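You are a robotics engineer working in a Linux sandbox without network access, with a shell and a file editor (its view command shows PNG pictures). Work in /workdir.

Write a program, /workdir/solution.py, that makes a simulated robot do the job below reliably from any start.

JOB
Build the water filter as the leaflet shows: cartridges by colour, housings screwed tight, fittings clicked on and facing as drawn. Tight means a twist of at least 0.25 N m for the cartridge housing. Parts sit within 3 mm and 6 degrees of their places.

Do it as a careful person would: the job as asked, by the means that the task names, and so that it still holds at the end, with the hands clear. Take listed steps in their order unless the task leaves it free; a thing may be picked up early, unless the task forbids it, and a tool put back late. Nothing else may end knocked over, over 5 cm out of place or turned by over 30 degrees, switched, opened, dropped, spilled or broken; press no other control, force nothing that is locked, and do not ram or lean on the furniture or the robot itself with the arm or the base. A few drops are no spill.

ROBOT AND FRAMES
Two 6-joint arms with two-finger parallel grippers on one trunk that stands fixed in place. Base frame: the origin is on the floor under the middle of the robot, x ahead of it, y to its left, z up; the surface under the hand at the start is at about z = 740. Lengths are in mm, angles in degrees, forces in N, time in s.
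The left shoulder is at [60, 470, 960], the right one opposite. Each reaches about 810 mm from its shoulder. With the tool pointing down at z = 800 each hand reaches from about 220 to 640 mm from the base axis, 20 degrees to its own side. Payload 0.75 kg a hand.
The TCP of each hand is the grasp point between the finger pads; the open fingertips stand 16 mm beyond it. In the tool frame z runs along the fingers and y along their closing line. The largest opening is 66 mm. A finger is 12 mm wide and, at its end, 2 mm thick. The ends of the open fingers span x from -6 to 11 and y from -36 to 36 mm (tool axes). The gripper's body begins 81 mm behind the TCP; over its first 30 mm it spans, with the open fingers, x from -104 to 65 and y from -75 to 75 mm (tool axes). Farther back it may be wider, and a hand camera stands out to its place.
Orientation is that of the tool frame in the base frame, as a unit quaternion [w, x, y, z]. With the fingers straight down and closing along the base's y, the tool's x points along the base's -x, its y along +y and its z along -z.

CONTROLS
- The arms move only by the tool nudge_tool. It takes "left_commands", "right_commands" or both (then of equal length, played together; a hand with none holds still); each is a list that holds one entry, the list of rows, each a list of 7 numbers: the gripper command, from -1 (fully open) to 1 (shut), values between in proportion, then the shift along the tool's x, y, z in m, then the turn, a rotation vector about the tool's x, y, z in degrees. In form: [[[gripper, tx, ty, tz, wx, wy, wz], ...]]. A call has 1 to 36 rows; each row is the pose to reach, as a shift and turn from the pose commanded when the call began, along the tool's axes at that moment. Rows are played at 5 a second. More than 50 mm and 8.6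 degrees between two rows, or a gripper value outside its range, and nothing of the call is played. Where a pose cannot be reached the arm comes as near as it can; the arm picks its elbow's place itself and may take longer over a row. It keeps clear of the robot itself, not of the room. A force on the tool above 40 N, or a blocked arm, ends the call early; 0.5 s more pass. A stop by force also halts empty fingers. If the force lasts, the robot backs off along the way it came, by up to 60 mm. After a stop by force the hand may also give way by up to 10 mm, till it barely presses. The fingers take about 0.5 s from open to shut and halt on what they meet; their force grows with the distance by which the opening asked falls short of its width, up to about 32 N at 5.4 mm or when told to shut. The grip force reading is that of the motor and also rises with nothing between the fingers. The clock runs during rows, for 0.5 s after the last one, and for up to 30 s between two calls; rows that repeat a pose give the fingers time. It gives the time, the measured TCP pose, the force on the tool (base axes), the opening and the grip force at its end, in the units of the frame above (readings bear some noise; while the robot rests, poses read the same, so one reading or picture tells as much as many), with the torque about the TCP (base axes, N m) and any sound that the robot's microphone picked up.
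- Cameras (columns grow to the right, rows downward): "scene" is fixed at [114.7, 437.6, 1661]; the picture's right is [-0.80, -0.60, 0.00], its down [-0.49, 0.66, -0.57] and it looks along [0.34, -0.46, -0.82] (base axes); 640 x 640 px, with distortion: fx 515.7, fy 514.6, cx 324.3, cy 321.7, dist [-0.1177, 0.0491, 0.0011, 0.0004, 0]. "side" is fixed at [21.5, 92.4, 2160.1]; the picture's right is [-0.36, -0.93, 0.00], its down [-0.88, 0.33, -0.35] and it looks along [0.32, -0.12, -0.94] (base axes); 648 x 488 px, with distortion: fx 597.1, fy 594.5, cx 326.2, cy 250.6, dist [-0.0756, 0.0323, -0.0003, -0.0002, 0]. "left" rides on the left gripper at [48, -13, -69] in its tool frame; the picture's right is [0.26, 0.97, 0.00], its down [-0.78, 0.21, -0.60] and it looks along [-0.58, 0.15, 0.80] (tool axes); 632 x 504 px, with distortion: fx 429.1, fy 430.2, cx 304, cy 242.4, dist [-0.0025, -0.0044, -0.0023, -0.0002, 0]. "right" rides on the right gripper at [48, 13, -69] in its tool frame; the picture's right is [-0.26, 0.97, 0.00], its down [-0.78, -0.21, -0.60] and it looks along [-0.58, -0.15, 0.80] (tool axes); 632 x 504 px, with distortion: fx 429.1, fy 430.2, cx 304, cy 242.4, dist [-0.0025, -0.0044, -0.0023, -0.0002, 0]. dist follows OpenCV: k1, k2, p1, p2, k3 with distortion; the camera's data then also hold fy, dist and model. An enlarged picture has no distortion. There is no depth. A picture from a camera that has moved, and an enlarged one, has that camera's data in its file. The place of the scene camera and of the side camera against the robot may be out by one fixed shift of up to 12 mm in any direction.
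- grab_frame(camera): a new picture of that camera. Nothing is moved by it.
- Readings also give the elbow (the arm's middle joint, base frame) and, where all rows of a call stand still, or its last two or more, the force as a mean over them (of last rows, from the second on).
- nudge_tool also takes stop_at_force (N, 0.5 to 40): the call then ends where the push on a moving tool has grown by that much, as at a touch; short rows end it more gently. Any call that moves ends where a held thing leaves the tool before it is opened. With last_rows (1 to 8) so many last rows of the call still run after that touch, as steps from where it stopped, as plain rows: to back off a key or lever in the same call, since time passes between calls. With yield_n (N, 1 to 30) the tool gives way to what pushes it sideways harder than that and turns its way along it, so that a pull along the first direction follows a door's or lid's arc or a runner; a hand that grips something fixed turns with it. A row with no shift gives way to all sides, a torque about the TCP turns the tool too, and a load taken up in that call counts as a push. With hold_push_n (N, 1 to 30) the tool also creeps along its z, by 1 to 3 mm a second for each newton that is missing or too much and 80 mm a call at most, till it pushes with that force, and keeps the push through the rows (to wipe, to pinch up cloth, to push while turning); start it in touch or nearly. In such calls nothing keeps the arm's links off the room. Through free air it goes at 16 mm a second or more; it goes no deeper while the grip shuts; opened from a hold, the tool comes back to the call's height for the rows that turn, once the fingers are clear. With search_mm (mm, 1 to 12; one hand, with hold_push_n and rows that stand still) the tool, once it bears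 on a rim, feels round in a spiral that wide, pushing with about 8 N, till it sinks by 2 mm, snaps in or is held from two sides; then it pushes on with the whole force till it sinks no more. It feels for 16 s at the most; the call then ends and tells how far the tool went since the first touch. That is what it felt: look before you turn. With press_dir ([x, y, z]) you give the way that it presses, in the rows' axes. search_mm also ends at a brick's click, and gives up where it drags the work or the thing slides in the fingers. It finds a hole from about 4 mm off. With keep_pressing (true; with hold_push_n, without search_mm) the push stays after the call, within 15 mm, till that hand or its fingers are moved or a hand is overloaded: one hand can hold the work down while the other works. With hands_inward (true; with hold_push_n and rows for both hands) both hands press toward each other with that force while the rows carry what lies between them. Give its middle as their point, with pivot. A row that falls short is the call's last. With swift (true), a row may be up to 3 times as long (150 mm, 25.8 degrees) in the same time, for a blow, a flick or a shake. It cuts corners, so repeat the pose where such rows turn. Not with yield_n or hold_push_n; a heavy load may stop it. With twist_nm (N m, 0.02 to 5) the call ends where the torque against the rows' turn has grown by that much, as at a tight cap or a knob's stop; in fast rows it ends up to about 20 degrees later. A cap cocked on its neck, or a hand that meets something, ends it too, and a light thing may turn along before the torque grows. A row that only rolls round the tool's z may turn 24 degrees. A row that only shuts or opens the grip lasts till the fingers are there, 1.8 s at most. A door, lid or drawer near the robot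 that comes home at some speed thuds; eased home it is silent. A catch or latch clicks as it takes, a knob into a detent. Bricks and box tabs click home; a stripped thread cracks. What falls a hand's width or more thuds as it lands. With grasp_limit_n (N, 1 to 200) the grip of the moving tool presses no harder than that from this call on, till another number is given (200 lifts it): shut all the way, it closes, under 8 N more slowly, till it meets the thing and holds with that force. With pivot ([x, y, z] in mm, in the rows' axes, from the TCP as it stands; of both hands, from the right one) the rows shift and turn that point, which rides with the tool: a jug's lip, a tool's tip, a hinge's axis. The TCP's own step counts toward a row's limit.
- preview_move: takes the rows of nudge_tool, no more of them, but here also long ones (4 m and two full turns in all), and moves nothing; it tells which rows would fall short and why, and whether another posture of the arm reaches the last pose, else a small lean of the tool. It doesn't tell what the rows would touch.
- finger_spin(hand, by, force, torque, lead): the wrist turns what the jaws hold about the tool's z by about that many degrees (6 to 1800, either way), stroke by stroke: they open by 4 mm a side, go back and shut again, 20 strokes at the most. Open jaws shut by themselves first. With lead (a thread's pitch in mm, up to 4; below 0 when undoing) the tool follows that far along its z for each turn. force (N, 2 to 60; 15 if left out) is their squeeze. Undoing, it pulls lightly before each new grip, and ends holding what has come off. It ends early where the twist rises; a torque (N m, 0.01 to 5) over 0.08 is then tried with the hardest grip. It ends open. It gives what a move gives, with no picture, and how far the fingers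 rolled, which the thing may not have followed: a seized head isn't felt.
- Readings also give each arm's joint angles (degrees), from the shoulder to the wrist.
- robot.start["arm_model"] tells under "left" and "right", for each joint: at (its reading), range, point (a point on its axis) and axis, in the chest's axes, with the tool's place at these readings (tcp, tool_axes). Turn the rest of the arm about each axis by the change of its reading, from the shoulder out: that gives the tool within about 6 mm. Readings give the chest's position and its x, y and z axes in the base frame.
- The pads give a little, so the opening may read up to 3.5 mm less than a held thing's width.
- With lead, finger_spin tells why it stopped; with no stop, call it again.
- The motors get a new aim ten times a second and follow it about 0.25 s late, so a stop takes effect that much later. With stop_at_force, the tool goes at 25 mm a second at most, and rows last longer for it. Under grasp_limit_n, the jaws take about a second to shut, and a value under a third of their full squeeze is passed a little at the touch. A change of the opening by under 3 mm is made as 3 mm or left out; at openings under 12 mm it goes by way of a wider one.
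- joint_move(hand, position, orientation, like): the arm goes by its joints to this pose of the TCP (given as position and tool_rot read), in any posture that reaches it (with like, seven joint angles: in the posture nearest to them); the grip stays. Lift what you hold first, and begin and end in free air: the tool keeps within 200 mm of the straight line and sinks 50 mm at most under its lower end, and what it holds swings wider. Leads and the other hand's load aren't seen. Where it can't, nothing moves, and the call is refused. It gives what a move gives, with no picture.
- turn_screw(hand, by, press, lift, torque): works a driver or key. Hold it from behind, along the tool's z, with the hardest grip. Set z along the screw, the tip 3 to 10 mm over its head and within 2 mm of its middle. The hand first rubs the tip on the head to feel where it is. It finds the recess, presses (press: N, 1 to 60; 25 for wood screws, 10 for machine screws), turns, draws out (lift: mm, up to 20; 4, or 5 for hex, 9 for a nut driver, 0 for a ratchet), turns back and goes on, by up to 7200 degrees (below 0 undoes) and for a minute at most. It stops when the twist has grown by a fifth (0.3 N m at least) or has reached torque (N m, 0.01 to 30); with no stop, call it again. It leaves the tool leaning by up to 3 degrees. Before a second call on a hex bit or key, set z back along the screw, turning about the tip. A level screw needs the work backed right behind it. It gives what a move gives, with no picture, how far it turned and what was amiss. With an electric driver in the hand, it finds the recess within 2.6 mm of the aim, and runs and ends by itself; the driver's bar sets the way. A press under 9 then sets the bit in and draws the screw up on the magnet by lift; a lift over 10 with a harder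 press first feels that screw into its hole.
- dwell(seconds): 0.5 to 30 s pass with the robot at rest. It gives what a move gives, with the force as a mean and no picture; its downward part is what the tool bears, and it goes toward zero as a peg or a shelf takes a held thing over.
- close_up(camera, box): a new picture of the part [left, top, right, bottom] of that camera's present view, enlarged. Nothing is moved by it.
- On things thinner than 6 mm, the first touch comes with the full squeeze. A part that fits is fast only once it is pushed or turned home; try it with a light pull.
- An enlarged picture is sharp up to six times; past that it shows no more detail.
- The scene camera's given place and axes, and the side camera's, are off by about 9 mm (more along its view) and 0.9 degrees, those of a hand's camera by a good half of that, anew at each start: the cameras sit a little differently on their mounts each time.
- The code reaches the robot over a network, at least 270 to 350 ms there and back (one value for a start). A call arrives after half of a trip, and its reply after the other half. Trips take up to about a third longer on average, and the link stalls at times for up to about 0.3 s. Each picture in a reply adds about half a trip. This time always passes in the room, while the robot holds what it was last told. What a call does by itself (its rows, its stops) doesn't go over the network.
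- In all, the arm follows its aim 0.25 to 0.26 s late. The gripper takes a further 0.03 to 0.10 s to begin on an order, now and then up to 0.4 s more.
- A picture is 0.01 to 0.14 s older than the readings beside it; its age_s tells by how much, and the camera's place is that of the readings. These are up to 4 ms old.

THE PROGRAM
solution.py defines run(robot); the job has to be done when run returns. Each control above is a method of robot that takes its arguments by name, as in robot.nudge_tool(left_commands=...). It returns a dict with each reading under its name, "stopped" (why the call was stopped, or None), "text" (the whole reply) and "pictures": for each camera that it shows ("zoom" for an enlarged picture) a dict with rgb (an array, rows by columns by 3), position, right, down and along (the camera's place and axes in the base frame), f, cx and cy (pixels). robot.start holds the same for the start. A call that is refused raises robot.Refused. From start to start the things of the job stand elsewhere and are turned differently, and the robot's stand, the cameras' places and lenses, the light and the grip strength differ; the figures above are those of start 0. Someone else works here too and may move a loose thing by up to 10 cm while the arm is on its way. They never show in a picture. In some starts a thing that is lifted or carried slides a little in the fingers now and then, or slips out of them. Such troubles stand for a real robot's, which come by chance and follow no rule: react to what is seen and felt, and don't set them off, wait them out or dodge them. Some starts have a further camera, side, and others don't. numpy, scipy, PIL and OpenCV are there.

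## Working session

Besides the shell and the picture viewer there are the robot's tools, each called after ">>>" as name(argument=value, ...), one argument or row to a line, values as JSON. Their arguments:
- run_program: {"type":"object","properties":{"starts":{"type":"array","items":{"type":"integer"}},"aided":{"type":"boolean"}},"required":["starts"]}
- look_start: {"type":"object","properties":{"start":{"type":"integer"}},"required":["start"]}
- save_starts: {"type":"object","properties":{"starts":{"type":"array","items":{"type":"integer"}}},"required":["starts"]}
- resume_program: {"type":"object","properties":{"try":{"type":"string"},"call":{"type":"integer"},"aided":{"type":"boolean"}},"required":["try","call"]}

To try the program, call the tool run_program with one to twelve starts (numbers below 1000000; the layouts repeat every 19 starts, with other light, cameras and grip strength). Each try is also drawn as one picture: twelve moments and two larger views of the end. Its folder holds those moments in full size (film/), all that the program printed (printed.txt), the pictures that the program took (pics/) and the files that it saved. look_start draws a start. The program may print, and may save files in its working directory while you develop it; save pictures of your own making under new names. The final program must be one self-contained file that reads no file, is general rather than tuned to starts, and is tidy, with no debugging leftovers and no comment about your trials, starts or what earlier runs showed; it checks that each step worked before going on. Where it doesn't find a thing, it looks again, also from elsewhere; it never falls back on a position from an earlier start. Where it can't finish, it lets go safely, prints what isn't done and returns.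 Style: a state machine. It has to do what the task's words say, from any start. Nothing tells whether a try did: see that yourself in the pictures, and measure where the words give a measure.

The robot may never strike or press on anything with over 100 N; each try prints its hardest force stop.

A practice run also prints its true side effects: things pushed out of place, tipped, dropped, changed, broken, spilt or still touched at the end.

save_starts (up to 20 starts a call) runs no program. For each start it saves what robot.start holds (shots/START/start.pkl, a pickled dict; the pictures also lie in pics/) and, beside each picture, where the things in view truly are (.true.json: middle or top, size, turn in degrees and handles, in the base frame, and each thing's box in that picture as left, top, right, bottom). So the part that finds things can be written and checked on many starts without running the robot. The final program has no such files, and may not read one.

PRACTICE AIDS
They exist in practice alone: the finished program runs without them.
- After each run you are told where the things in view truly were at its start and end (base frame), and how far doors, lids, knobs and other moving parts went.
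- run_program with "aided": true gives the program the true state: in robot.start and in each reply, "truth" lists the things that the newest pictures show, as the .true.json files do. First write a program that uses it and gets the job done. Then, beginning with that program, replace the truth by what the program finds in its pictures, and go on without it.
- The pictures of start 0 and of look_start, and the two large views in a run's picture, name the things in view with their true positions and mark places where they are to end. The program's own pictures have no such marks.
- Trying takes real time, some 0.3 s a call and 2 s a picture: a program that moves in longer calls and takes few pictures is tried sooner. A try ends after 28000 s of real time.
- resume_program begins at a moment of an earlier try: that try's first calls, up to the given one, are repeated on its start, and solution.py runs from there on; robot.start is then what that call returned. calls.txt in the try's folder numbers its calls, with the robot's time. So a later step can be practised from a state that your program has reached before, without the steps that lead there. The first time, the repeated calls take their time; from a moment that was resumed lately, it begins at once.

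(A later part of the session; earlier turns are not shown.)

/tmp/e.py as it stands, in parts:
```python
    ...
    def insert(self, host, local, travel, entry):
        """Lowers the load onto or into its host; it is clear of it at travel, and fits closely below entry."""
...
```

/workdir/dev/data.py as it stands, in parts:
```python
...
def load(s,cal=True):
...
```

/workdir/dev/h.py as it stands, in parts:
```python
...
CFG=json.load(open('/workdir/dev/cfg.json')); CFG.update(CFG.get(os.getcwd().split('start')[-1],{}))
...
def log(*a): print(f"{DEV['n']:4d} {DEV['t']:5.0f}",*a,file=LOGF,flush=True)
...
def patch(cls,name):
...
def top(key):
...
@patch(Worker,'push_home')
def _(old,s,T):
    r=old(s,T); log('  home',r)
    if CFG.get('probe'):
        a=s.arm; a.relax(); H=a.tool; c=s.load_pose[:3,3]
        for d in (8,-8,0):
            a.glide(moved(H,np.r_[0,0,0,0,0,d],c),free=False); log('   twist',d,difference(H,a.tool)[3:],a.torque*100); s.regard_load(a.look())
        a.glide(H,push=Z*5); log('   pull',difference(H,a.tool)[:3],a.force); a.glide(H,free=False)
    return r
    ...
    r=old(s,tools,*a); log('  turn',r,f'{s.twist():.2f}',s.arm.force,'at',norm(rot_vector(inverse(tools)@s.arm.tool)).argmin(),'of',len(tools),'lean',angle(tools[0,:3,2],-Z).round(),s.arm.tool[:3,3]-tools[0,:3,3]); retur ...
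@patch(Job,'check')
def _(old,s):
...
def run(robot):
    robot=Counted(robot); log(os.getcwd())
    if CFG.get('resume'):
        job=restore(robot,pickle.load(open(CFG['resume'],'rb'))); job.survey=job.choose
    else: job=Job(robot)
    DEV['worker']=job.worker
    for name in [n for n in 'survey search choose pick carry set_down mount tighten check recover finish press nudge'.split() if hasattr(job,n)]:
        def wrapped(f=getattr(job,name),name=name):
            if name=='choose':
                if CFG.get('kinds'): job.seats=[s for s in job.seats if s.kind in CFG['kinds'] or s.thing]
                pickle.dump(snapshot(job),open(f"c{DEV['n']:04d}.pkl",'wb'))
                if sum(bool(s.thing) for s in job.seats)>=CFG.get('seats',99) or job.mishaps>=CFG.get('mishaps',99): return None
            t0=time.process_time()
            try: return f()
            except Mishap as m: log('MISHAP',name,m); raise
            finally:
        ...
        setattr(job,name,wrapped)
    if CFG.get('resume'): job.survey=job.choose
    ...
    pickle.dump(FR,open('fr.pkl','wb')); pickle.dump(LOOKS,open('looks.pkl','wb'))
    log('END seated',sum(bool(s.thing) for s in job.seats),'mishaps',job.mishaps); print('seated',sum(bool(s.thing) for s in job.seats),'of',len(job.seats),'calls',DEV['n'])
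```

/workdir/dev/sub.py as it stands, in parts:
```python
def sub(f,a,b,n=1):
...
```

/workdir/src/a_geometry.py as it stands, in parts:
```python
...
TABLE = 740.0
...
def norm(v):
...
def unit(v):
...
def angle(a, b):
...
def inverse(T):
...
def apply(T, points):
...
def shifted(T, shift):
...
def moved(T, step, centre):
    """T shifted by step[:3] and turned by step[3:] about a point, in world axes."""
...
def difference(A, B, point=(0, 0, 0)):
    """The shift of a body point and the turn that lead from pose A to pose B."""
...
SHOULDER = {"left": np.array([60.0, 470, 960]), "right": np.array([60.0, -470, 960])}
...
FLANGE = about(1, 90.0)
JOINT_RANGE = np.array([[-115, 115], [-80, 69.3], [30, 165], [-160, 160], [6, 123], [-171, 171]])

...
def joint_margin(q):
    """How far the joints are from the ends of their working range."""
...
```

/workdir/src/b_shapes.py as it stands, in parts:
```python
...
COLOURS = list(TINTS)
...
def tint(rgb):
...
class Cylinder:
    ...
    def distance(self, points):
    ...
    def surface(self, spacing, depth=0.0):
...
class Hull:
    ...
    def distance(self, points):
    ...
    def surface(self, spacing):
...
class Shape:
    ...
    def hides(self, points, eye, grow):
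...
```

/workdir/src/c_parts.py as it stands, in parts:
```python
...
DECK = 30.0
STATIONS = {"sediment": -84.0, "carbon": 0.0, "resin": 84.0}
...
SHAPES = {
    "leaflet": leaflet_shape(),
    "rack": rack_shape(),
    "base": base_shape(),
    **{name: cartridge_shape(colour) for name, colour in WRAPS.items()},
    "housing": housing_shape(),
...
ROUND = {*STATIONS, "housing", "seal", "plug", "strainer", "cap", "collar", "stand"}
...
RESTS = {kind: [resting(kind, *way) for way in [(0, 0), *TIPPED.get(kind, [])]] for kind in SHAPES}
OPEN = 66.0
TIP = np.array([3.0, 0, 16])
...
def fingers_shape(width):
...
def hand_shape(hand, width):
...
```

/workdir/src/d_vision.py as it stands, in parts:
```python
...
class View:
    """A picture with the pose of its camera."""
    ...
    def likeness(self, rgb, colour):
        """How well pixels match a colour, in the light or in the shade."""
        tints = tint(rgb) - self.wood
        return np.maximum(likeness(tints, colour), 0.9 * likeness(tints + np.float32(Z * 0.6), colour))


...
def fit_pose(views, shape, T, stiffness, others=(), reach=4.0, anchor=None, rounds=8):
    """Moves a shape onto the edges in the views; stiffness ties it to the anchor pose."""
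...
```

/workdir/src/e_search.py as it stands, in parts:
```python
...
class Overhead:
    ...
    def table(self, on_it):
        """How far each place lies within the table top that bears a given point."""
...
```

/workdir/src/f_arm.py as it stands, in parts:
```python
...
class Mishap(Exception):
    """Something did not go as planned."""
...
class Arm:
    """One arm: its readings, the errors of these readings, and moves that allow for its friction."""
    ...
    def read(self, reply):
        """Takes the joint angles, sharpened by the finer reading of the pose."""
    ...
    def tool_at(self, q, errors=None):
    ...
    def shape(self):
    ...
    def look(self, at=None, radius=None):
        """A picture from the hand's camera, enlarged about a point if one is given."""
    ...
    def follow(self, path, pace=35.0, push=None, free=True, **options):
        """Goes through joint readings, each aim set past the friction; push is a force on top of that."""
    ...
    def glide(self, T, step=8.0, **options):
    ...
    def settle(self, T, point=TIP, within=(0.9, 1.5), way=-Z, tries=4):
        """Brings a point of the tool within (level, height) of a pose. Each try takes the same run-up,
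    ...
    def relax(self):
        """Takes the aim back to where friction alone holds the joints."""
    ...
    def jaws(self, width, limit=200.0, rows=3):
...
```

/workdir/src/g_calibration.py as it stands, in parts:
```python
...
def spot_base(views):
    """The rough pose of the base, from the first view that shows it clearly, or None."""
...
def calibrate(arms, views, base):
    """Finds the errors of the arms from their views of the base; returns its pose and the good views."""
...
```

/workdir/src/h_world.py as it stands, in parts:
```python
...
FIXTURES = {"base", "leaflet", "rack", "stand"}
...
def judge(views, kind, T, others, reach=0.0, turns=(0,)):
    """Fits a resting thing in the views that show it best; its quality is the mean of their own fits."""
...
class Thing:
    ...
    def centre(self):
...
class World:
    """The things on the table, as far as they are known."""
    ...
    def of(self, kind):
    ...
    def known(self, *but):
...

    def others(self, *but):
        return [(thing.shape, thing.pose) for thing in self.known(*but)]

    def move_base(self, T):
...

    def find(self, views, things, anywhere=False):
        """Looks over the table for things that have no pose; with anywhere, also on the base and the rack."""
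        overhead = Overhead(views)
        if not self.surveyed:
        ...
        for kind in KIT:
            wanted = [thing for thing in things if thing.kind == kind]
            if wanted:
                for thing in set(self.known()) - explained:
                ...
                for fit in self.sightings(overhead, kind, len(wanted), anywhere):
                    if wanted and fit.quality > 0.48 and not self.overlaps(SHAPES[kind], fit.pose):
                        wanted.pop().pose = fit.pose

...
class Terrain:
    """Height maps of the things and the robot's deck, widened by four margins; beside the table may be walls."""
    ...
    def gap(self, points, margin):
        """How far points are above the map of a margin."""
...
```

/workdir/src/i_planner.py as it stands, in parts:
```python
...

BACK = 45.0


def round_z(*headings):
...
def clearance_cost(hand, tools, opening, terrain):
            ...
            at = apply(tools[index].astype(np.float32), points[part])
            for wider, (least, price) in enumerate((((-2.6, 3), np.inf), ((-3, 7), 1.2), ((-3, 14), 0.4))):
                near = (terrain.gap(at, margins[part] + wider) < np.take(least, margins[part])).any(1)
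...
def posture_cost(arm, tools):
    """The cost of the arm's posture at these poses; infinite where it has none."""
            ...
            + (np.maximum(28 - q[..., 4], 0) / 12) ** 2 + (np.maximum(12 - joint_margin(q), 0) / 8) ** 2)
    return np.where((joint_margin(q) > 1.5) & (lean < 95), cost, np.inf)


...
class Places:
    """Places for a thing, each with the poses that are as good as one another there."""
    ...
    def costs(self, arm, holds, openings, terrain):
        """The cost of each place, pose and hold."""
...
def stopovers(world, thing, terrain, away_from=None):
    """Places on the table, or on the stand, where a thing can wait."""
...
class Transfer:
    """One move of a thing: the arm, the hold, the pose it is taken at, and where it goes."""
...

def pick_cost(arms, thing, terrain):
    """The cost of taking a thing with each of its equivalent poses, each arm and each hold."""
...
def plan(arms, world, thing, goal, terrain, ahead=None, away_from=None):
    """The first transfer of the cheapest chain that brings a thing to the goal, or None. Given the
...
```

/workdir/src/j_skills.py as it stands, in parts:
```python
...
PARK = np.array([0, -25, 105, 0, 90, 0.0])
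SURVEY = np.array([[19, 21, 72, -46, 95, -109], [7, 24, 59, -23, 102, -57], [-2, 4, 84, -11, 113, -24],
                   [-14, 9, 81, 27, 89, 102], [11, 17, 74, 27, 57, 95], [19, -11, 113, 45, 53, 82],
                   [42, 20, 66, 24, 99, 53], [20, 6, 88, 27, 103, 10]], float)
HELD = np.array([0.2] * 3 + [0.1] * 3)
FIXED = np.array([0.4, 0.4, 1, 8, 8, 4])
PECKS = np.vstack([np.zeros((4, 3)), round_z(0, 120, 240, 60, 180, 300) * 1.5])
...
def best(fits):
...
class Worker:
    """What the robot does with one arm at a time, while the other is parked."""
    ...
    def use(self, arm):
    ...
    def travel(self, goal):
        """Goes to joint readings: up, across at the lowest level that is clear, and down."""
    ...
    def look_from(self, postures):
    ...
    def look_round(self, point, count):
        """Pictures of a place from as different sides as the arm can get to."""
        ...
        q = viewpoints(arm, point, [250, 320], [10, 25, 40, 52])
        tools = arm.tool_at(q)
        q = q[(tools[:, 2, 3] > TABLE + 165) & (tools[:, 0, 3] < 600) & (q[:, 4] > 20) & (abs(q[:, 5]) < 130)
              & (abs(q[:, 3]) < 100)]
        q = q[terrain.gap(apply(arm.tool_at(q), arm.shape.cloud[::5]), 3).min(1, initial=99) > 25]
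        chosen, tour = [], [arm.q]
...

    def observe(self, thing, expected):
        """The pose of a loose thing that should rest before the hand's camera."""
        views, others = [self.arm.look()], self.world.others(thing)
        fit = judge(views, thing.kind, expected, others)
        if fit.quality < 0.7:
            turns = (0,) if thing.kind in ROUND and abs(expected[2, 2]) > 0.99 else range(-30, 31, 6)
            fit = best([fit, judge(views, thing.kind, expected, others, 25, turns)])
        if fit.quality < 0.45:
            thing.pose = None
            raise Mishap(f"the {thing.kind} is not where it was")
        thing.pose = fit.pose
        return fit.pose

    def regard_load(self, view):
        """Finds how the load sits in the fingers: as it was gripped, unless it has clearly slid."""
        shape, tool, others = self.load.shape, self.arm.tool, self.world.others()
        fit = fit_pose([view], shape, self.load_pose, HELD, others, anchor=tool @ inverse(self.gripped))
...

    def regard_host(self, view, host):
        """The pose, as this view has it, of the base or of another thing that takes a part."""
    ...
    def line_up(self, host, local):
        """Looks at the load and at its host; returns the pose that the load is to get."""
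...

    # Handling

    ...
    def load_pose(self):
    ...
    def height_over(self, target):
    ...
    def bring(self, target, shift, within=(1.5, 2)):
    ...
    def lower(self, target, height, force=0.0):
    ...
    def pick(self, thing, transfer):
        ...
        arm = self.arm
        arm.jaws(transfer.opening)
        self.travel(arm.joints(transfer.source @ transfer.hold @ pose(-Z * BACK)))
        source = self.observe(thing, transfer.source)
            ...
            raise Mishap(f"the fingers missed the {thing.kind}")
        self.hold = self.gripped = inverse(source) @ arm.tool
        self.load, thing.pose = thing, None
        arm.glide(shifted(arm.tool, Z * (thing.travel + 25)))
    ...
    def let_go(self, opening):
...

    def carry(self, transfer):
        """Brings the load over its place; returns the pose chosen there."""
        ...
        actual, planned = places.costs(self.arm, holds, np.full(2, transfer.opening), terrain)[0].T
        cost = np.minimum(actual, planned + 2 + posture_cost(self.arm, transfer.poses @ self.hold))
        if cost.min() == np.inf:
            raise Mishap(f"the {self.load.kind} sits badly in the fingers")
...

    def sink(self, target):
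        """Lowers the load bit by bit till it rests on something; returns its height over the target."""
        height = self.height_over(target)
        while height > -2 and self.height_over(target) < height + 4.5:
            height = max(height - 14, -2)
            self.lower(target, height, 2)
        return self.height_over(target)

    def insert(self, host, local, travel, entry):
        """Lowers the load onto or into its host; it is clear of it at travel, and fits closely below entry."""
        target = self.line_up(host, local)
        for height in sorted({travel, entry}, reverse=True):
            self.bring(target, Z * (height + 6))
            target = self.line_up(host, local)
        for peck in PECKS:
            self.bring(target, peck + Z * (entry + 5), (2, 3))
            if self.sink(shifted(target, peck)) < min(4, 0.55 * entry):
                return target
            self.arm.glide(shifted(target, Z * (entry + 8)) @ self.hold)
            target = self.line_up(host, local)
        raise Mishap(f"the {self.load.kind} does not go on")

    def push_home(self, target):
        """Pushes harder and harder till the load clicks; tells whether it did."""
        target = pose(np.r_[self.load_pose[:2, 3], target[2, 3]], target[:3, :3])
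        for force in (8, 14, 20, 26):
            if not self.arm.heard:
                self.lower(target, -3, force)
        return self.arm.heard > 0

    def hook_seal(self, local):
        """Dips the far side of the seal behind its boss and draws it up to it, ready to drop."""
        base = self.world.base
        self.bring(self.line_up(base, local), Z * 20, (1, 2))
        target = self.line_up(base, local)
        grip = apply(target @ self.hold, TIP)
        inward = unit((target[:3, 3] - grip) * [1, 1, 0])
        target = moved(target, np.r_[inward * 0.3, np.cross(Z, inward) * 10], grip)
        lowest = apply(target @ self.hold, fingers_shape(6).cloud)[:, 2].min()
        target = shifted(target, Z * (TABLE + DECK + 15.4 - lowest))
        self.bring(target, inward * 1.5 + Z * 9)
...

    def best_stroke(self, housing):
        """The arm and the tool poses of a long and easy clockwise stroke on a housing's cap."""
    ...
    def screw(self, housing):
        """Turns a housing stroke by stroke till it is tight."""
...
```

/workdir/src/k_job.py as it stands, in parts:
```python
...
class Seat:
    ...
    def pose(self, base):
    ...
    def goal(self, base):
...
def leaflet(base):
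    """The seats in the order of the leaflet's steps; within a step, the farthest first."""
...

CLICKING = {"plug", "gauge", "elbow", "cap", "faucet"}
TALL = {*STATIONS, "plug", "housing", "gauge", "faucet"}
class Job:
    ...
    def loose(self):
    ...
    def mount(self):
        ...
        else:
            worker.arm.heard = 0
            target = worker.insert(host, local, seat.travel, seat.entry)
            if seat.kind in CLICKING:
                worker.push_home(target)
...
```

View /workdir/v/a.jpg

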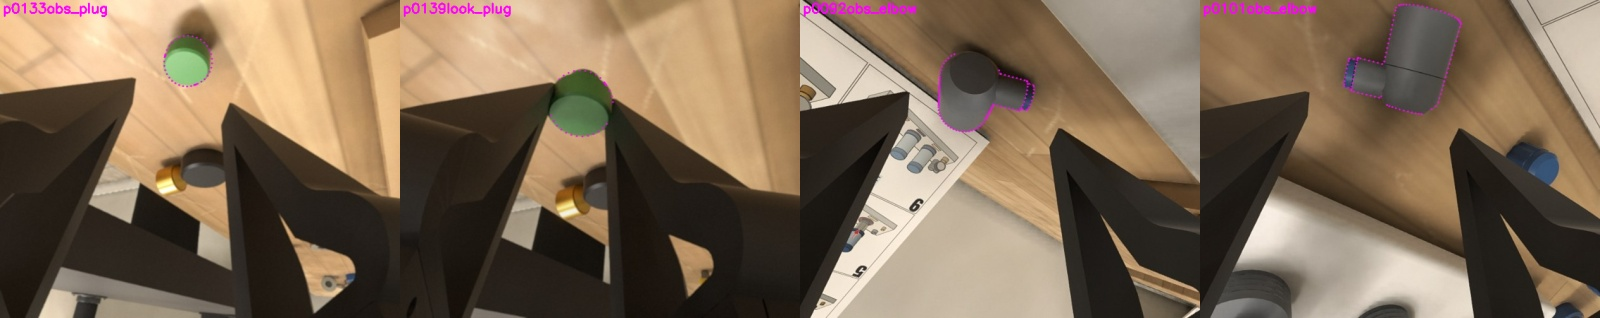

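```bash
cd /workdir && cat > dev/lk.py <<'EOF'
from core import *
def looks(run):
    out={}
    for L in pickle.load(open(glob.glob(f'/workdir/runs/{run}*/looks.pkl')[0],'rb')):
        T=L['pose']; v=View(dict(rgb=cv2.imdecode(L['jpg'],1)[...,::-1],f=L['focal'][0],fy=L['focal'][1],cx=L['middle'][0],cy=L['middle'][1],dist=L['lens'],position=T[:3,3],right=T[:3,0],down=T[:3,1],along=T[:3,2]))
        v.screens=[(fingers_shape(round(L['width'])),L['tool'])]; v.L=L; out[L['n']]=v
    return out
def ckpt(run,n):
    d=pickle.load(open(glob.glob(f'/workdir/runs/{run}*/c{n:04d}.pkl')[0],'rb')); arms={}
    for a in d['arms']:
        arm=arms[a['hand']]=Arm.__new__(Arm); arm.__dict__=dict(a)
    W=World(); W.inland=d['inland']; seats=leaflet(d['base0'])
    for t,(P,tr,k) in zip(W.things,d['things']):
        t.pose,t.travel=P,tr
        if k is not None: t.seat=min((s for s in seats if s.kind==k[0]),key=lambda s:norm(s.local[:3,3]-k[1][:3,3])); t.seat.thing=t
    return arms,W,seats
def touching(run,c,n):
    arms,W,_=ckpt(run,c)
    for h,k,t,a0,aims,q0,q,ok,F,M in pickle.load(open(glob.glob(f'/workdir/runs/{run}*/fr.pkl')[0],'rb')):
        if k==n:
            T=arms[h].tool_at(q); P=np.vstack([s.surface(4.) for s in hand_shape(h,60).solids]); Q=apply(T,P); print('tcp',T[:3,3],'z',T[:3,2],'x',T[:3,0])
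            print('table',(Q[:,2].min()-TABLE).round(1),P[Q[:,2].argmin()])
            for th in W.known():
                d=th.shape.distance(apply(inverse(th.pose),Q))
                if d.min()<25: print(th.kind,d.min().round(1),'tool pt',P[d.argmin()].round(),'world',Q[d.argmin()].round())
            return T,W
EOF
python3 - <<'EOF'
import sys; sys.path.insert(0,'/workdir/dev')
from lk import *
for n in (93,94,97): T,W=touching('033_start37',88,n)
for th in W.known():
    P=apply(inverse(T)@th.pose,th.shape.cloud); m=(abs(P[:,1])<90)&(P[:,2]>-260)&(P[:,2]<20)&(abs(P[:,0])<110)
    if m.any(): k=np.argsort(P[m][:,0])[:1]; print(th.kind,P[m][k].round())
EOF
```

```text
tcp [576.54  98.   780.63] z [ 0.66  0.13 -0.74] x [-0.58 -0.53 -0.62]
table 14.9 [ 8.  32.  16.3]
base 7.1 tool pt [ 20.  51. -29.] world [522. 127. 776.]
strainer 16.2 tool pt [ 13.  76. -73.] world [485. 146. 806.]
elbow 11.9 tool pt [  8. -30.  16.] world [597.  71. 772.]
tcp [592.52  99.17 768.72] z [ 0.67  0.12 -0.73] x [-0.58 -0.52 -0.63]
table 3.0 [ 8.  32.  16.3]
base 3.4 tool pt [ 24.  58. -47.] world [520. 131. 772.]
strainer 9.9 tool pt [ 14.  76. -79.] world [497. 147. 797.]
elbow 3.5 tool pt [ 2. 30. 16.] world [589. 126. 747.]
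tcp [593.02  98.69 769.19] z [ 0.68  0.12 -0.73] x [-0.58 -0.52 -0.63]
table 3.2 [ 8.  32.  16.3]
base 3.6 tool pt [ 24.  58. -47.] world [521. 130. 772.]
strainer 10.1 tool pt [ 14.  76. -79.] world [497. 147. 796.]
elbow 2.6 tool pt [ 2. 30. 16.] world [589. 125. 748.]
base [[ 13.  89. -67.]]
strainer [[  7.  88. -73.]]
elbow [[-17.  -9.  16.]]
```

```bash
cd /workdir && cat > /tmp/e.py <<'EOF'
import sys; sys.path.insert(0,'dev')
from sub import sub
sub('src/a_geometry.py','[30, 165]','[30, 152]')
sub('src/d_vision.py','''        """How well pixels match a colour, in the light or in the shade."""
        tints = tint(rgb) - self.wood
        return np.maximum(likeness(tints, colour), 0.9 * likeness(tints + np.float32(Z * 0.6), colour))
''','''        """How well pixels match a colour, in the light or in the shade; chrome may mirror anything."""
        tints = tint(rgb) - self.wood
        match = np.maximum(likeness(tints, colour), 0.9 * likeness(tints + np.float32(Z * 0.6), colour))
        return np.maximum(match, 0.6 * (colour == COLOURS.index("chrome")))
''')
sub('src/i_planner.py','(((-2.6, 3), np.inf), ((-3, 7), 1.2), ((-3, 14), 0.4))','(((-2.6, 3), np.inf), ((0.5, 7), 1.2), ((1.5, 14), 0.4))')
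sub('src/i_planner.py','''    return np.where((joint_margin(q) > 1.5) & (lean < 95), cost, np.inf)
''','''    cramped = norm(apply(tools, BULGES) - SHOULDER[arm.hand]).min(-1) < 115
    return np.where((joint_margin(q) > 1.5) & (lean < 95) & ~cramped, cost, np.inf)
''')
sub('src/i_planner.py','''BACK = 45.0
''','''BACK = 45.0
BULGES = np.array([[-104, 0, -120], [68, 0, -85], [0, 76, -85], [0, -76, -85]])
''')
sub('src/i_planner.py','''def pick_cost(''','''def refuge(arm, world, thing, hold, width, opening):
    """The transfer that puts a held thing down where that is easiest, or None."""
    terrain, options = Terrain(world), []
    for places in stopovers(world, thing, terrain):
        for slack in (0, 8):
            cost = Places(shifted(places.poses, Z * slack), places.travel).costs(arm, hold[None], np.array([opening]), terrain)
            cost = cost.min((1, 2)) + places.cost + slack
            options.append((cost.min(), places, shifted(places.poses[cost.argmin()], Z * slack)))
    cost, places, poses = min(options, key=lambda option: option[0], default=(np.inf, None, None))
    return Transfer(arm, hold, width, opening, None, places, poses) if cost < np.inf else None


def pick_cost('''.replace('slack','rise'))
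sub('src/h_world.py','''    def find(self, views, things, anywhere=False):
        """Looks over the table for things that have no pose; with anywhere, also on the base and the rack."""
''','''    def covers(self, thing):
        """The loose things that lie on a thing."""
        points = apply(thing.pose, thing.shape.cloud)
        return [other for other in self.loose(thing) if other.centre[2] > thing.centre[2] - 6
                and other.shape.hides(apply(inverse(other.pose), points),
                                      apply(inverse(other.pose), thing.centre + Z * 1e5), 0).any()]

    def review(self, views):
        """Brings the base and the loose things up to date; a thing that is not in its place is lost."""
        fit = judge(views, "base", self.base.pose, self.others(self.base), 12, range(-4, 5, 2))
        if fit.seen > 0.3:
            base = fit.pose if fit.quality > 0.5 else spot_base(views)
            if base is not None and norm(difference(self.base.pose, base) * [1, 1, 0, 0, 0, 3]) > 2:
                self.move_base(base)
        for thing in self.loose():
            fit = judge(views, thing.kind, thing.pose, self.others(thing))
            if fit.seen > 0.7:
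                thing.pose = fit.pose if fit.quality > 0.45 else None

    def find(self, views, anywhere=False, least=0.48):
        """Looks over the table for things that have no pose; with anywhere, also on the base and the rack."""
''')
sub('src/h_world.py','''            wanted = [thing for thing in things if thing.kind == kind]
''','''            wanted = [thing for thing in self.of(kind) if thing.pose is None]
''')
sub('src/h_world.py','fit.quality > 0.48 and not','fit.quality > least and not')
sub('src/h_world.py','''    def others(self, *but):''','''    def loose(self, *but):
        return [thing for thing in self.known(*but) if not thing.seat and thing.kind not in FIXTURES]

    def others(self, *but):''')

s=open('src/j_skills.py').read()
a=s.index('        tools = arm.tool_at(q)\n        q = q[(tools'); b=s.index('        q = q[terrain.gap(')
s=s[:a]+'''        tools = arm.tool_at(q)
        q = q[(tools[:, 2, 3] > TABLE + 165) & (tools[:, 0, 3] < 600) & (q[:, 2] < 138) & (q[:, 4] > 20)
              & (abs(q[:, 3]) < 100) & (abs(q[:, 5]) < 130)]
'''+s[b:]
a=s.index('    def observe('); b=s.index('    def regard_load(')
s=s[:a]+'''    def observe(self, thing, expected):
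        """The pose of a loose thing that should rest before the hand's camera."""
        views, others, kind = [self.arm.look()], self.world.others(thing), thing.kind
        fit = judge(views, kind, expected, others)
        if fit.quality < 0.7:
            floor = np.r_[apply(expected, thing.shape.centre)[:2], apply(expected, thing.shape.cloud)[:, 2].min()]
            starts = [(expected, range(-30, 31, 6))] + [(shifted(rest, floor), range(0, 360, 10)) for rest in RESTS[kind]]
            other = best(judge(views, kind, T, others, 25, (0,) if kind in ROUND and abs(T[2, 2]) > 0.99 else turns)
                         for T, turns in starts)
            fit = other if other.quality > fit.quality + 0.08 else fit
        thing.pose = fit.pose if fit.quality > 0.45 else None
        if thing.pose is None:
            raise Mishap(f"the {kind} is not where it was")
        return fit.pose

'''+s[b:]
a=s.index('    def regard_host('); b=s.index('    # Handling')
s=s[:a]+s[a:b]+s[b:]
s=s.replace('''        self.hold = self.gripped = inverse(source) @ arm.tool
''','''        offset = inverse(transfer.hold) @ inverse(source) @ arm.tool
        self.hold = self.gripped = transfer.hold @ pose(-Y * offset[1, 3]) @ offset
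''')
s=s.replace('''        cost = np.minimum(actual, planned + 2 + posture_cost(self.arm, transfer.poses @ self.hold))
''','''        tools = transfer.poses @ self.hold
        cost = np.minimum(actual, planned + 2 + posture_cost(self.arm, tools)
                          + posture_cost(self.arm, shifted(tools, Z * (places.travel + 25))))
''')
a=s.index('    def sink('); b=s.index('    def best_stroke(')
s=s[:a]+'''    def sink(self, target):
        """Lowers the load bit by bit till it rests on something; returns its height over the target."""
        height = self.height_over(target)
        while height > -2 and self.height_over(target) < height + 3.2:
            height = max(height - 5.5, -2)
            self.lower(target, height)
        return self.height_over(target)

    def insert(self, host, local, travel, entry):
        """Lowers the load onto or into its host; it is clear of it at travel, and fits closely below entry."""
        target = self.line_up(host, local)
        for height in sorted({travel, entry}, reverse=True):
            self.bring(target, Z * (height + 6))
            target = self.line_up(host, local)
        for peck in PECKS:
            self.bring(target, peck + Z * (entry + 3.5), (1.8, 1.8))
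            height = self.sink(shifted(target, peck))
            if height < min(4, 0.55 * entry):
                return target
            self.arm.glide(shifted(target, Z * (entry + 7)) @ self.hold)
            self.gripped = self.hold
            target = self.line_up(host, local)
        raise Mishap(f"the {self.load.kind} does not go on")

    def push_home(self, target, forces):
        """Pushes with one force after the other till the load clicks."""
        target = pose(np.r_[self.load_pose[:2, 3], target[2, 3]], target[:3, :3])
        for force in forces:
            if not self.arm.heard:
                self.lower(target, -3, force)

    def poise_seal(self, local):
        """Holds the seal level over its boss, the inner fingertip just clear of the boss's top."""
        base = self.world.base
        self.bring(self.line_up(base, local), Z * 16)
        target = self.line_up(base, local)
        lowest = apply(target @ self.hold, fingers_shape(6).cloud)[:, 2].min()
        self.arm.settle(shifted(target, Z * (TABLE + DECK + 15.6 - lowest)) @ self.hold, inverse(self.hold)[:3, 3],
                        (0.8, 1.8), tries=8)

    def press_seal(self, place, R):
        """Comes down with a finger on each side of the boss and presses the seal onto the deck."""
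        arm = self.arm
        arm.jaws(48)
        tool = pose(place[:3, 3] - R @ TIP, R)
        arm.settle(shifted(tool, Z * 36), within=(3, 4))
        arm.settle(shifted(tool, Z * 25), within=(1.5, 3))
        arm.glide(shifted(tool, Z * 5), free=False)
        arm.glide(arm.tool @ pose(-Z * BACK))

'''+s[b:]
open('src/j_skills.py','w').write(s)

s=open('src/k_job.py').read()
a=s.index('CLICKING = ')
s=s[:a]+'''PUSHES = {"plug": (5,), **dict.fromkeys(("gauge", "elbow", "cap", "faucet"), (12, 17, 22, 27))}
CLICKING = set(PUSHES) - {"plug"}
TALL = {*STATIONS, "plug", "housing", "gauge", "faucet"}
PATIENCE = 10


class Job:
    """The state machine: each state is a method that returns the next one."""

    def __init__(self, robot):
        self.worker = Worker(robot)
        self.world = self.worker.world
        self.seats = []
        self.seat = self.goal = self.thing = self.transfer = self.target = None
        self.last_place = np.array([450, 0, TABLE])
        self.mishaps = self.searches = self.presses = 0

    def run(self):
        state = self.survey
        while state:
            try:
                state = state()
            except Mishap as mishap:
                print(f"Setback: {mishap}.")
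                self.mishaps += 1
                state = self.recover if self.mishaps < PATIENCE + 3 else None
        self.report()

    def report(self):
        undone = [f"step {seat.step}: {seat.kind}" for seat in self.seats if not seat.thing]
        if not self.seats:
            print("Not done: the base was not found, so nothing is built.")
        else:
            print("Not done: " + ", ".join(undone) + "." if undone else "The water filter is built.")

    # Finding things

    def survey(self):
        """Finds the base, learns the errors of the arms from it, and finds all other things."""
        worker, world = self.worker, self.world
        for arm in worker.arms:
            arm.follow([PARK])
        views = []
        for arm in worker.arms:
            worker.use(arm)
            views += worker.look_from(SURVEY)
        world.base.pose = spot_base(views)
        if world.base.pose is None:
            raise Mishap("the base is not seen")
        for arm in worker.arms[::-1]:
            worker.use(arm)
            place = world.base.pose[:3, 3]
            views += worker.look_round(place + unit(SHOULDER[arm.hand] - place) * [50, 50, 0] + Z * DECK, 8)
        base, _ = calibrate(worker.rig.arms, views, world.base.pose)
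        world.move_base(base)
        world.find(views)
        self.seats = leaflet(world.base.pose)
        return self.choose

    def search(self):
        """Looks round the place of the last work; the next time, over the whole table too."""
        worker, world = self.worker, self.world
        self.searches += 1
        views = worker.look_round(self.last_place, 4)
        if self.searches > 1:
            for arm in sorted(worker.arms, key=lambda arm: arm is not worker.arm):
                worker.use(arm)
                views += worker.look_round(world.base.centre, 3) + worker.look_from(SURVEY)
        world.review(views)
        world.find(views, True, 0.48 if self.searches > 1 else 0.62)
        if self.searches > 1 and any(thing.pose is None for thing in world.of(self.seat.kind)):
            raise Mishap(f"the {self.seat.kind} is not found")
        return self.choose

    # Choosing the next move

    @property
    def waiting(self):
        return [seat for seat in self.seats if not seat.thing]

    def choose(self):
        """Takes the next seat of the leaflet and plans the next move for it."""
        world = self.world
        if not self.waiting or self.mishaps >= PATIENCE:
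            return self.finish
        self.seat = self.waiting[0]
        self.goal = self.seat.goal(world.base.pose)
        things = [thing for thing in world.of(self.seat.kind) if not thing.seat]
        if any(thing.pose is None for thing in things):
            return self.search
        things = [thing for thing in things if norm(thing.pose[:2, 3] - self.goal.poses[0, 0, :2, 3]) < 35] or things
        bare = [thing for thing in things if not world.covers(thing)]
        options = self.rescues() or self.moves(bare) or self.clearings(things) or self.moves(things)
        if not options:
            things[0].pose = None
            raise Mishap(f"there is no way to move the {self.seat.kind}")
        self.thing, self.transfer = min(options, key=lambda option: option[1].cost)
        return self.pick

    def moves(self, things):
        plans = [(thing, plan(self.worker.arms, self.world, thing, self.goal, Terrain(self.world, thing))) for thing in things]
        return [(thing, transfer) for thing, transfer in plans if transfer]

    def put_aside(self, thing, away_from=None):
        """The move, if any, that brings a thing to where it can wait for its turn."""
        world, base, waiting = self.world, self.world.base.pose, self.waiting
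        turn = [seat.kind for seat in waiting].index(thing.kind)
        ahead = Terrain(world, thing, more=[(SHAPES[seat.kind], seat.pose(base)) for seat in waiting[:turn]])
        transfer = plan(self.worker.arms, world, thing, waiting[turn].goal(base), Terrain(world, thing), ahead, away_from)
        return [(thing, transfer)] if transfer else []

    def rescues(self):
        """The move of a thing behind the base that the next part would shut off."""
        world, seat = self.world, self.seat
        if seat.kind in TALL:
            terrains = [Terrain(world, *world.loose(), more=more)
                        for more in ((), [(SHAPES[seat.kind], seat.pose(world.base.pose))])]
            for thing in world.loose():
                if thing.centre[0] > world.base.pose[0, 3] and any(later.kind == thing.kind for later in self.waiting[1:]):
                    now, then = (pick_cost(self.worker.arms, thing, terrain).min() for terrain in terrains)
                    if then > now + 1.5 and (options := self.put_aside((world.covers(thing) or [thing])[0])):
                        return options
        return []

    def clearings(self, things):
        """The move of a loose thing that is in the way of those wanted."""
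        world = self.world
        for thing in things:
            near = sorted(world.loose(thing), key=lambda other: norm(other.centre - thing.centre))[:3]
            for other in world.covers(thing) or near:
                if plan(self.worker.arms, world, thing, self.goal, Terrain(world, thing, other)):
                    if options := self.put_aside(other, thing.centre):
                        return options
        return []

    # Moving a thing

    def pick(self):
        self.last_place, self.target = self.thing.centre, None
        return self.carry if self.worker.pick(self.thing, self.transfer) else self.choose

    def carry(self):
        self.target = self.worker.carry(self.transfer)
        self.last_place = self.target[:3, 3]
        return self.mount if self.transfer.places is self.goal else self.set_down

    def set_down(self):
        worker, places = self.worker, self.transfer.places
        if places.host:
            worker.insert(places.host, inverse(places.host.pose) @ self.target, places.travel, places.travel)
        else:
            worker.set_down(self.target)
        worker.let_go(self.transfer.opening)
        self.thing.travel = places.travel
        worker.observe(self.thing, self.target)
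        return self.choose

    def mount(self):
        worker, seat, base = self.worker, self.seat, self.world.base
        local = inverse(base.pose) @ self.target
        self.presses = 0
        if seat.kind == "seal":
            worker.poise_seal(local)
        else:
            target = worker.insert(base, local, seat.travel, seat.entry)
            if seat.kind in CLICKING:
                target = worker.line_up(base, local)
            worker.push_home(target, PUSHES.get(seat.kind, ()))
            if seat.kind in CLICKING and not worker.arm.heard:
                raise Mishap(f"the {seat.kind} does not click")
        return self.release

    def release(self):
        if self.seat.kind != "seal":
            self.worker.arm.relax()
        self.worker.let_go(self.transfer.opening)
        return self.tighten if self.seat.kind == "housing" else self.check

    def tighten(self):
        self.worker.screw(self.thing)
        return self.check

    def press(self):
        self.presses += 1
        self.worker.press_seal(self.seat.pose(self.world.base.pose), (self.target @ self.worker.hold)[:3, :3])
        return self.check

    def check(self):
        """Looks whether the part sits in its place."""
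        worker, world, thing, seat = self.worker, self.world, self.thing, self.seat
        view = worker.arm.look()
        released, thing.pose = thing.pose, seat.pose(world.base.pose)
        wanted = seat.pose(worker.regard_host(view, world.base))
        others = world.others(thing)
        fit = fit_pose([view], thing.shape, wanted, SEATED, others)
        if fit.quality < 0.75:
            askew = [moved(wanted, np.r_[0, 0, 7, tilt * 15], wanted[:3, 3]) for tilt in round_z(*range(0, 360, 45))]
            other = best(fit_pose([view], thing.shape, T, HELD / 4, others) for T in (released, *askew))
            fit = other if other.quality > fit.quality + 0.15 else fit
        miss = difference(wanted, fit.pose)
        turn = angle(wanted[:3, 2], fit.pose[:3, 2]) if thing.kind in ROUND else norm(miss[3:])
        if (fit.quality > 0.45 and norm(miss[:3]) < 2.4 and turn < 5) or worker.arm.heard:
            thing.seat, seat.thing = seat, thing
            self.mishaps = self.searches = 0
            return self.choose
        thing.pose, thing.travel = (fit.pose if fit.quality > 0.45 else None), seat.travel
        if thing.kind == "seal" and thing.pose is not None and self.presses < 3:
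            return self.press
        raise Mishap(f"the {thing.kind} does not sit right")

    # Ending a move that went wrong, and the job

    def recover(self):
        """Frees the hand; a load that it still has is put down on the table."""
        worker, transfer = self.worker, self.transfer
        worker.arm.relax()
        if worker.load and worker.arm.width < 0.6 * transfer.width:
            self.last_place, worker.load = np.r_[worker.load_pose[:2, 3], TABLE], None
        if worker.load and worker.arm.heard:
            return self.release
        if worker.load and self.mishaps <= PATIENCE:
            if self.target is not None:
                rise = transfer.places.travel + 25 - worker.height_over(self.target)
                worker.arm.glide(shifted(worker.arm.tool, Z * np.clip(rise, 0, 125)))
            self.target = None
            if option := refuge(worker.arm, self.world, worker.load, worker.hold, transfer.width, transfer.opening):
                self.transfer = option
                return self.carry
        worker.back_off()
        return self.choose if self.seats else self.survey if self.mishaps < 3 else self.finish

    def finish(self):
        self.worker.travel(PARK)


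def run(robot):
    Job(robot).run()
'''
open('src/k_job.py','w').write(s)
sub('src/j_skills.py','''FIXED = np''','''SEATED = np.array([0.3] * 3 + [0.5, 0.5, 0.1])
FIXED = np''')
sub('src/j_skills.py','''        arm.jaws(transfer.opening)
        self.travel(''','''        arm.heard = 0
        arm.jaws(transfer.opening)
        self.travel(''')
sub('src/j_skills.py','''    def carry(self, transfer):''','''    def back_off(self):
        """Lets go of whatever is between the fingers; a load that hangs in the air is lowered first."""
        arm = self.arm
        if self.load:
            drop = Terrain(self.world).gap(apply(self.load_pose, self.load.shape.cloud), 0).min()
            arm.glide(shifted(arm.tool, -Z * max(drop - 3, 0)), free=False)
        if self.load or arm.tool[2, 3] < TABLE + 160:
            lost = self.load
            self.let_go(min(arm.width + 12, OPEN))
            if lost:
                lost.pose = None

    def carry(self, transfer):''')
sub('dev/h.py',"""def _(old,s,T):
    r=old(s,T); log('  home',r)""","""def _(old,s,T,F):
    r=old(s,T,F)""")
sub('dev/h.py',"recover finish press nudge","recover finish press release")
sub('dev/h.py',"or job.mishaps>=CFG.get('mishaps',99)","or DEV.get('mis',0)>=CFG.get('mishaps',99)")
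sub('dev/h.py',"except Mishap as m: log('MISHAP',name,m); raise","except Mishap as m: log('MISHAP',name,m); DEV['mis']=DEV.get('mis',0)+1; raise")
sub('dev/h.py',"'mishaps',job.mishaps)","'mishaps',DEV.get('mis',0))")
sub('dev/h.py',"            t0=time.process_time()\n","            t0=time.process_time()\n            if name in ('search','recover','press'): log(name.upper())\n")
sub('dev/h.py',"@patch(Job,'check')","""@patch(Worker,'poise_seal')
def _(old,s,local):
    n=DEV['n']; old(s,local); log('  poised',difference(s.world.base.pose@local,s.load_pose),DEV['n']-n,s.arm.force)
@patch(Job,'check')""")
EOF
python3 /tmp/e.py; cat dev/t2.py dev/par.sh dev/data.py; sed -i 's/W.find(views,W.things\[1:\])/W.find(views)/;s/\.find(\([a-zA-Z]*\),[a-zA-Z]*\.things\[1:\])/.find(\1)/' dev/t2.py
```

```text
from data import *
NAME={'seal':'housing seal','plug':'plug','strainer':'strainer','collar':'collar','housing':'cartridge housing','sediment':'sediment','carbon':'carbon','resin':'resin'}
def world(s):
    w=World(); W,w.inland=pickle.load(open(f'/workdir/dev/world{s}.pkl','rb'))
    for t,(k,T) in zip(w.things,W): t.pose=T
    return w
if __name__=='__main__':
  for s in map(int,sys.argv[1:]):
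    scene,views,arms,truth,base=load(s); t0=time.time(); w=World(); w.base.pose=base; M=base@inverse(truebase(truth))
    w.find(views,w.things[1:]); txt=[]
    for t in w.things[1:]:
        if t.pose is None: txt.append(t.kind.upper()+' MISSING'); continue
        tp=[apply(M,u['centre']) for u in truth if t.kind in NAME and NAME[t.kind] in u['name']]; f=judge(views,t.kind,t.pose,w.others(t))
        txt.append(f"{t.kind[:4]} {f.quality*100:.0f}"+(f"e{min(norm((t.centre-p)[:2]) for p in tp):.0f}" if tp else '')+('' if t.pose[2,2]>.99 else f'/{angle(t.pose[:3,2],Z):.0f}')+(' FACEUP' if t.kind=='gauge' and t.pose[2,1]<0 else ''))
    print(s,round(time.time()-t0),', '.join(txt)); pickle.dump(([(t.kind,t.pose) for t in w.things],w.inland),open(f'world{s}.pkl','wb'))
    t0=time.time(); ter=Terrain(w); cv2.imwrite(f'../v/o{s}.png',np.uint8(np.clip((ter.maps[0]-TABLE)*2+cv2.resize(np.uint8(w.inland>0),None,fx=2,fy=2)*40,0,255))[::-1,::-1])
  print('terrain',time.time()-t0)
#!/bin/bash
# par.sh script.py a b c .. : splits the arguments over two processes
cd /workdir/dev; export OMP_NUM_THREADS=1 OPENBLAS_NUM_THREADS=1; s=$1; shift; n=$(( ($#+1)/2 ))
python3 $s ${@:1:$n} > /tmp/a 2>&1 & python3 $s ${@:$((n+1))} > /tmp/b 2>&1; wait; cat /tmp/a /tmp/b
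from core import *
import json
DS=[32,33,34,35,36,37,38,43,46,47]
def pic(f): return dict(json.load(open(f[:-3]+'json')),rgb=cv2.imread(f)[...,::-1])
def load(s,cal=True):
    d=f'/workdir/runs/022_start{s}'; out,truth=pickle.load(open(d+'/shots.pkl','rb')); fs=sorted(glob.glob(d+'/pics/*.png')); fs=[f for f in fs if '000_' not in f]
    arms={}; views=[]
    for (h,tag,n,q,mount),f in zip(out,fs):
        v=View(pic(f)); v.tag=tag
        if h=='scene': scene=v; continue
        if h not in arms: a=arms[h]=Arm.__new__(Arm); a.hand,a.mount,a.errors=h,mount,np.zeros(18)
        v.arm,v.q=arms[h],q; v.pose=v.arm.camera_at(q); v.screens=[(fingers_shape(66),v.arm.tool_at(q))]; views.append(v)
    base=None
    if cal:
        E,base=pickle.load(open(f'/workdir/dev/cal{s}.pkl','rb'))
        for h in HANDS: arms[h].errors=E[h]
        for v in views: v.pose=v.arm.camera_at(v.q); v.screens=[(fingers_shape(66),v.arm.tool_at(v.q))]
    return scene,views,arms,truth,base
def truebase(tr): t=tr[0]; return pose([*t['centre'][:2],TABLE],about(2,t['yaw']))
def crop(v,c,R,items=(),k=3,others=()):
    big=View(dict(rgb=cv2.resize(v.rgb,None,fx=k,fy=k,interpolation=cv2.INTER_CUBIC),f=v.focal[0]*k,fy=v.focal[1]*k,cx=(v.middle[0]+.5)*k-.5,cy=(v.middle[1]+.5)*k-.5,dist=v.lens,position=v.eye,right=v.pose[:3,0],down=v.pose[:3,1],along=v.pose[:3,2])); big.screens=v.screens
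    im=draw(big,items,r=1.2,others=others); u=big.pixels(c).astype(int); r=int(R*big.scale(c)); return np.pad(im,((r,r),(r,r),(0,0)))[u[1]:u[1]+2*r,u[0]:u[0]+2*r]
def sheet(ims,cols,w,f='/workdir/v/m.png'):
    ims=[cv2.resize(i,(w,int(w*ims[0].shape[0]/ims[0].shape[1])),interpolation=cv2.INTER_AREA) for i in ims]; ims+=[ims[0]*0]*(-len(ims)%cols)
    cv2.imwrite(f,np.vstack([np.hstack(ims[i:i+cols]) for i in range(0,len(ims),cols)])[...,::-1])
def seeing(views,c): return sorted([v for v in views if v.inside(v.pixels(c),30) and not v.hidden(c[None],[])[0]],key=lambda v:-v.scale(c))
```

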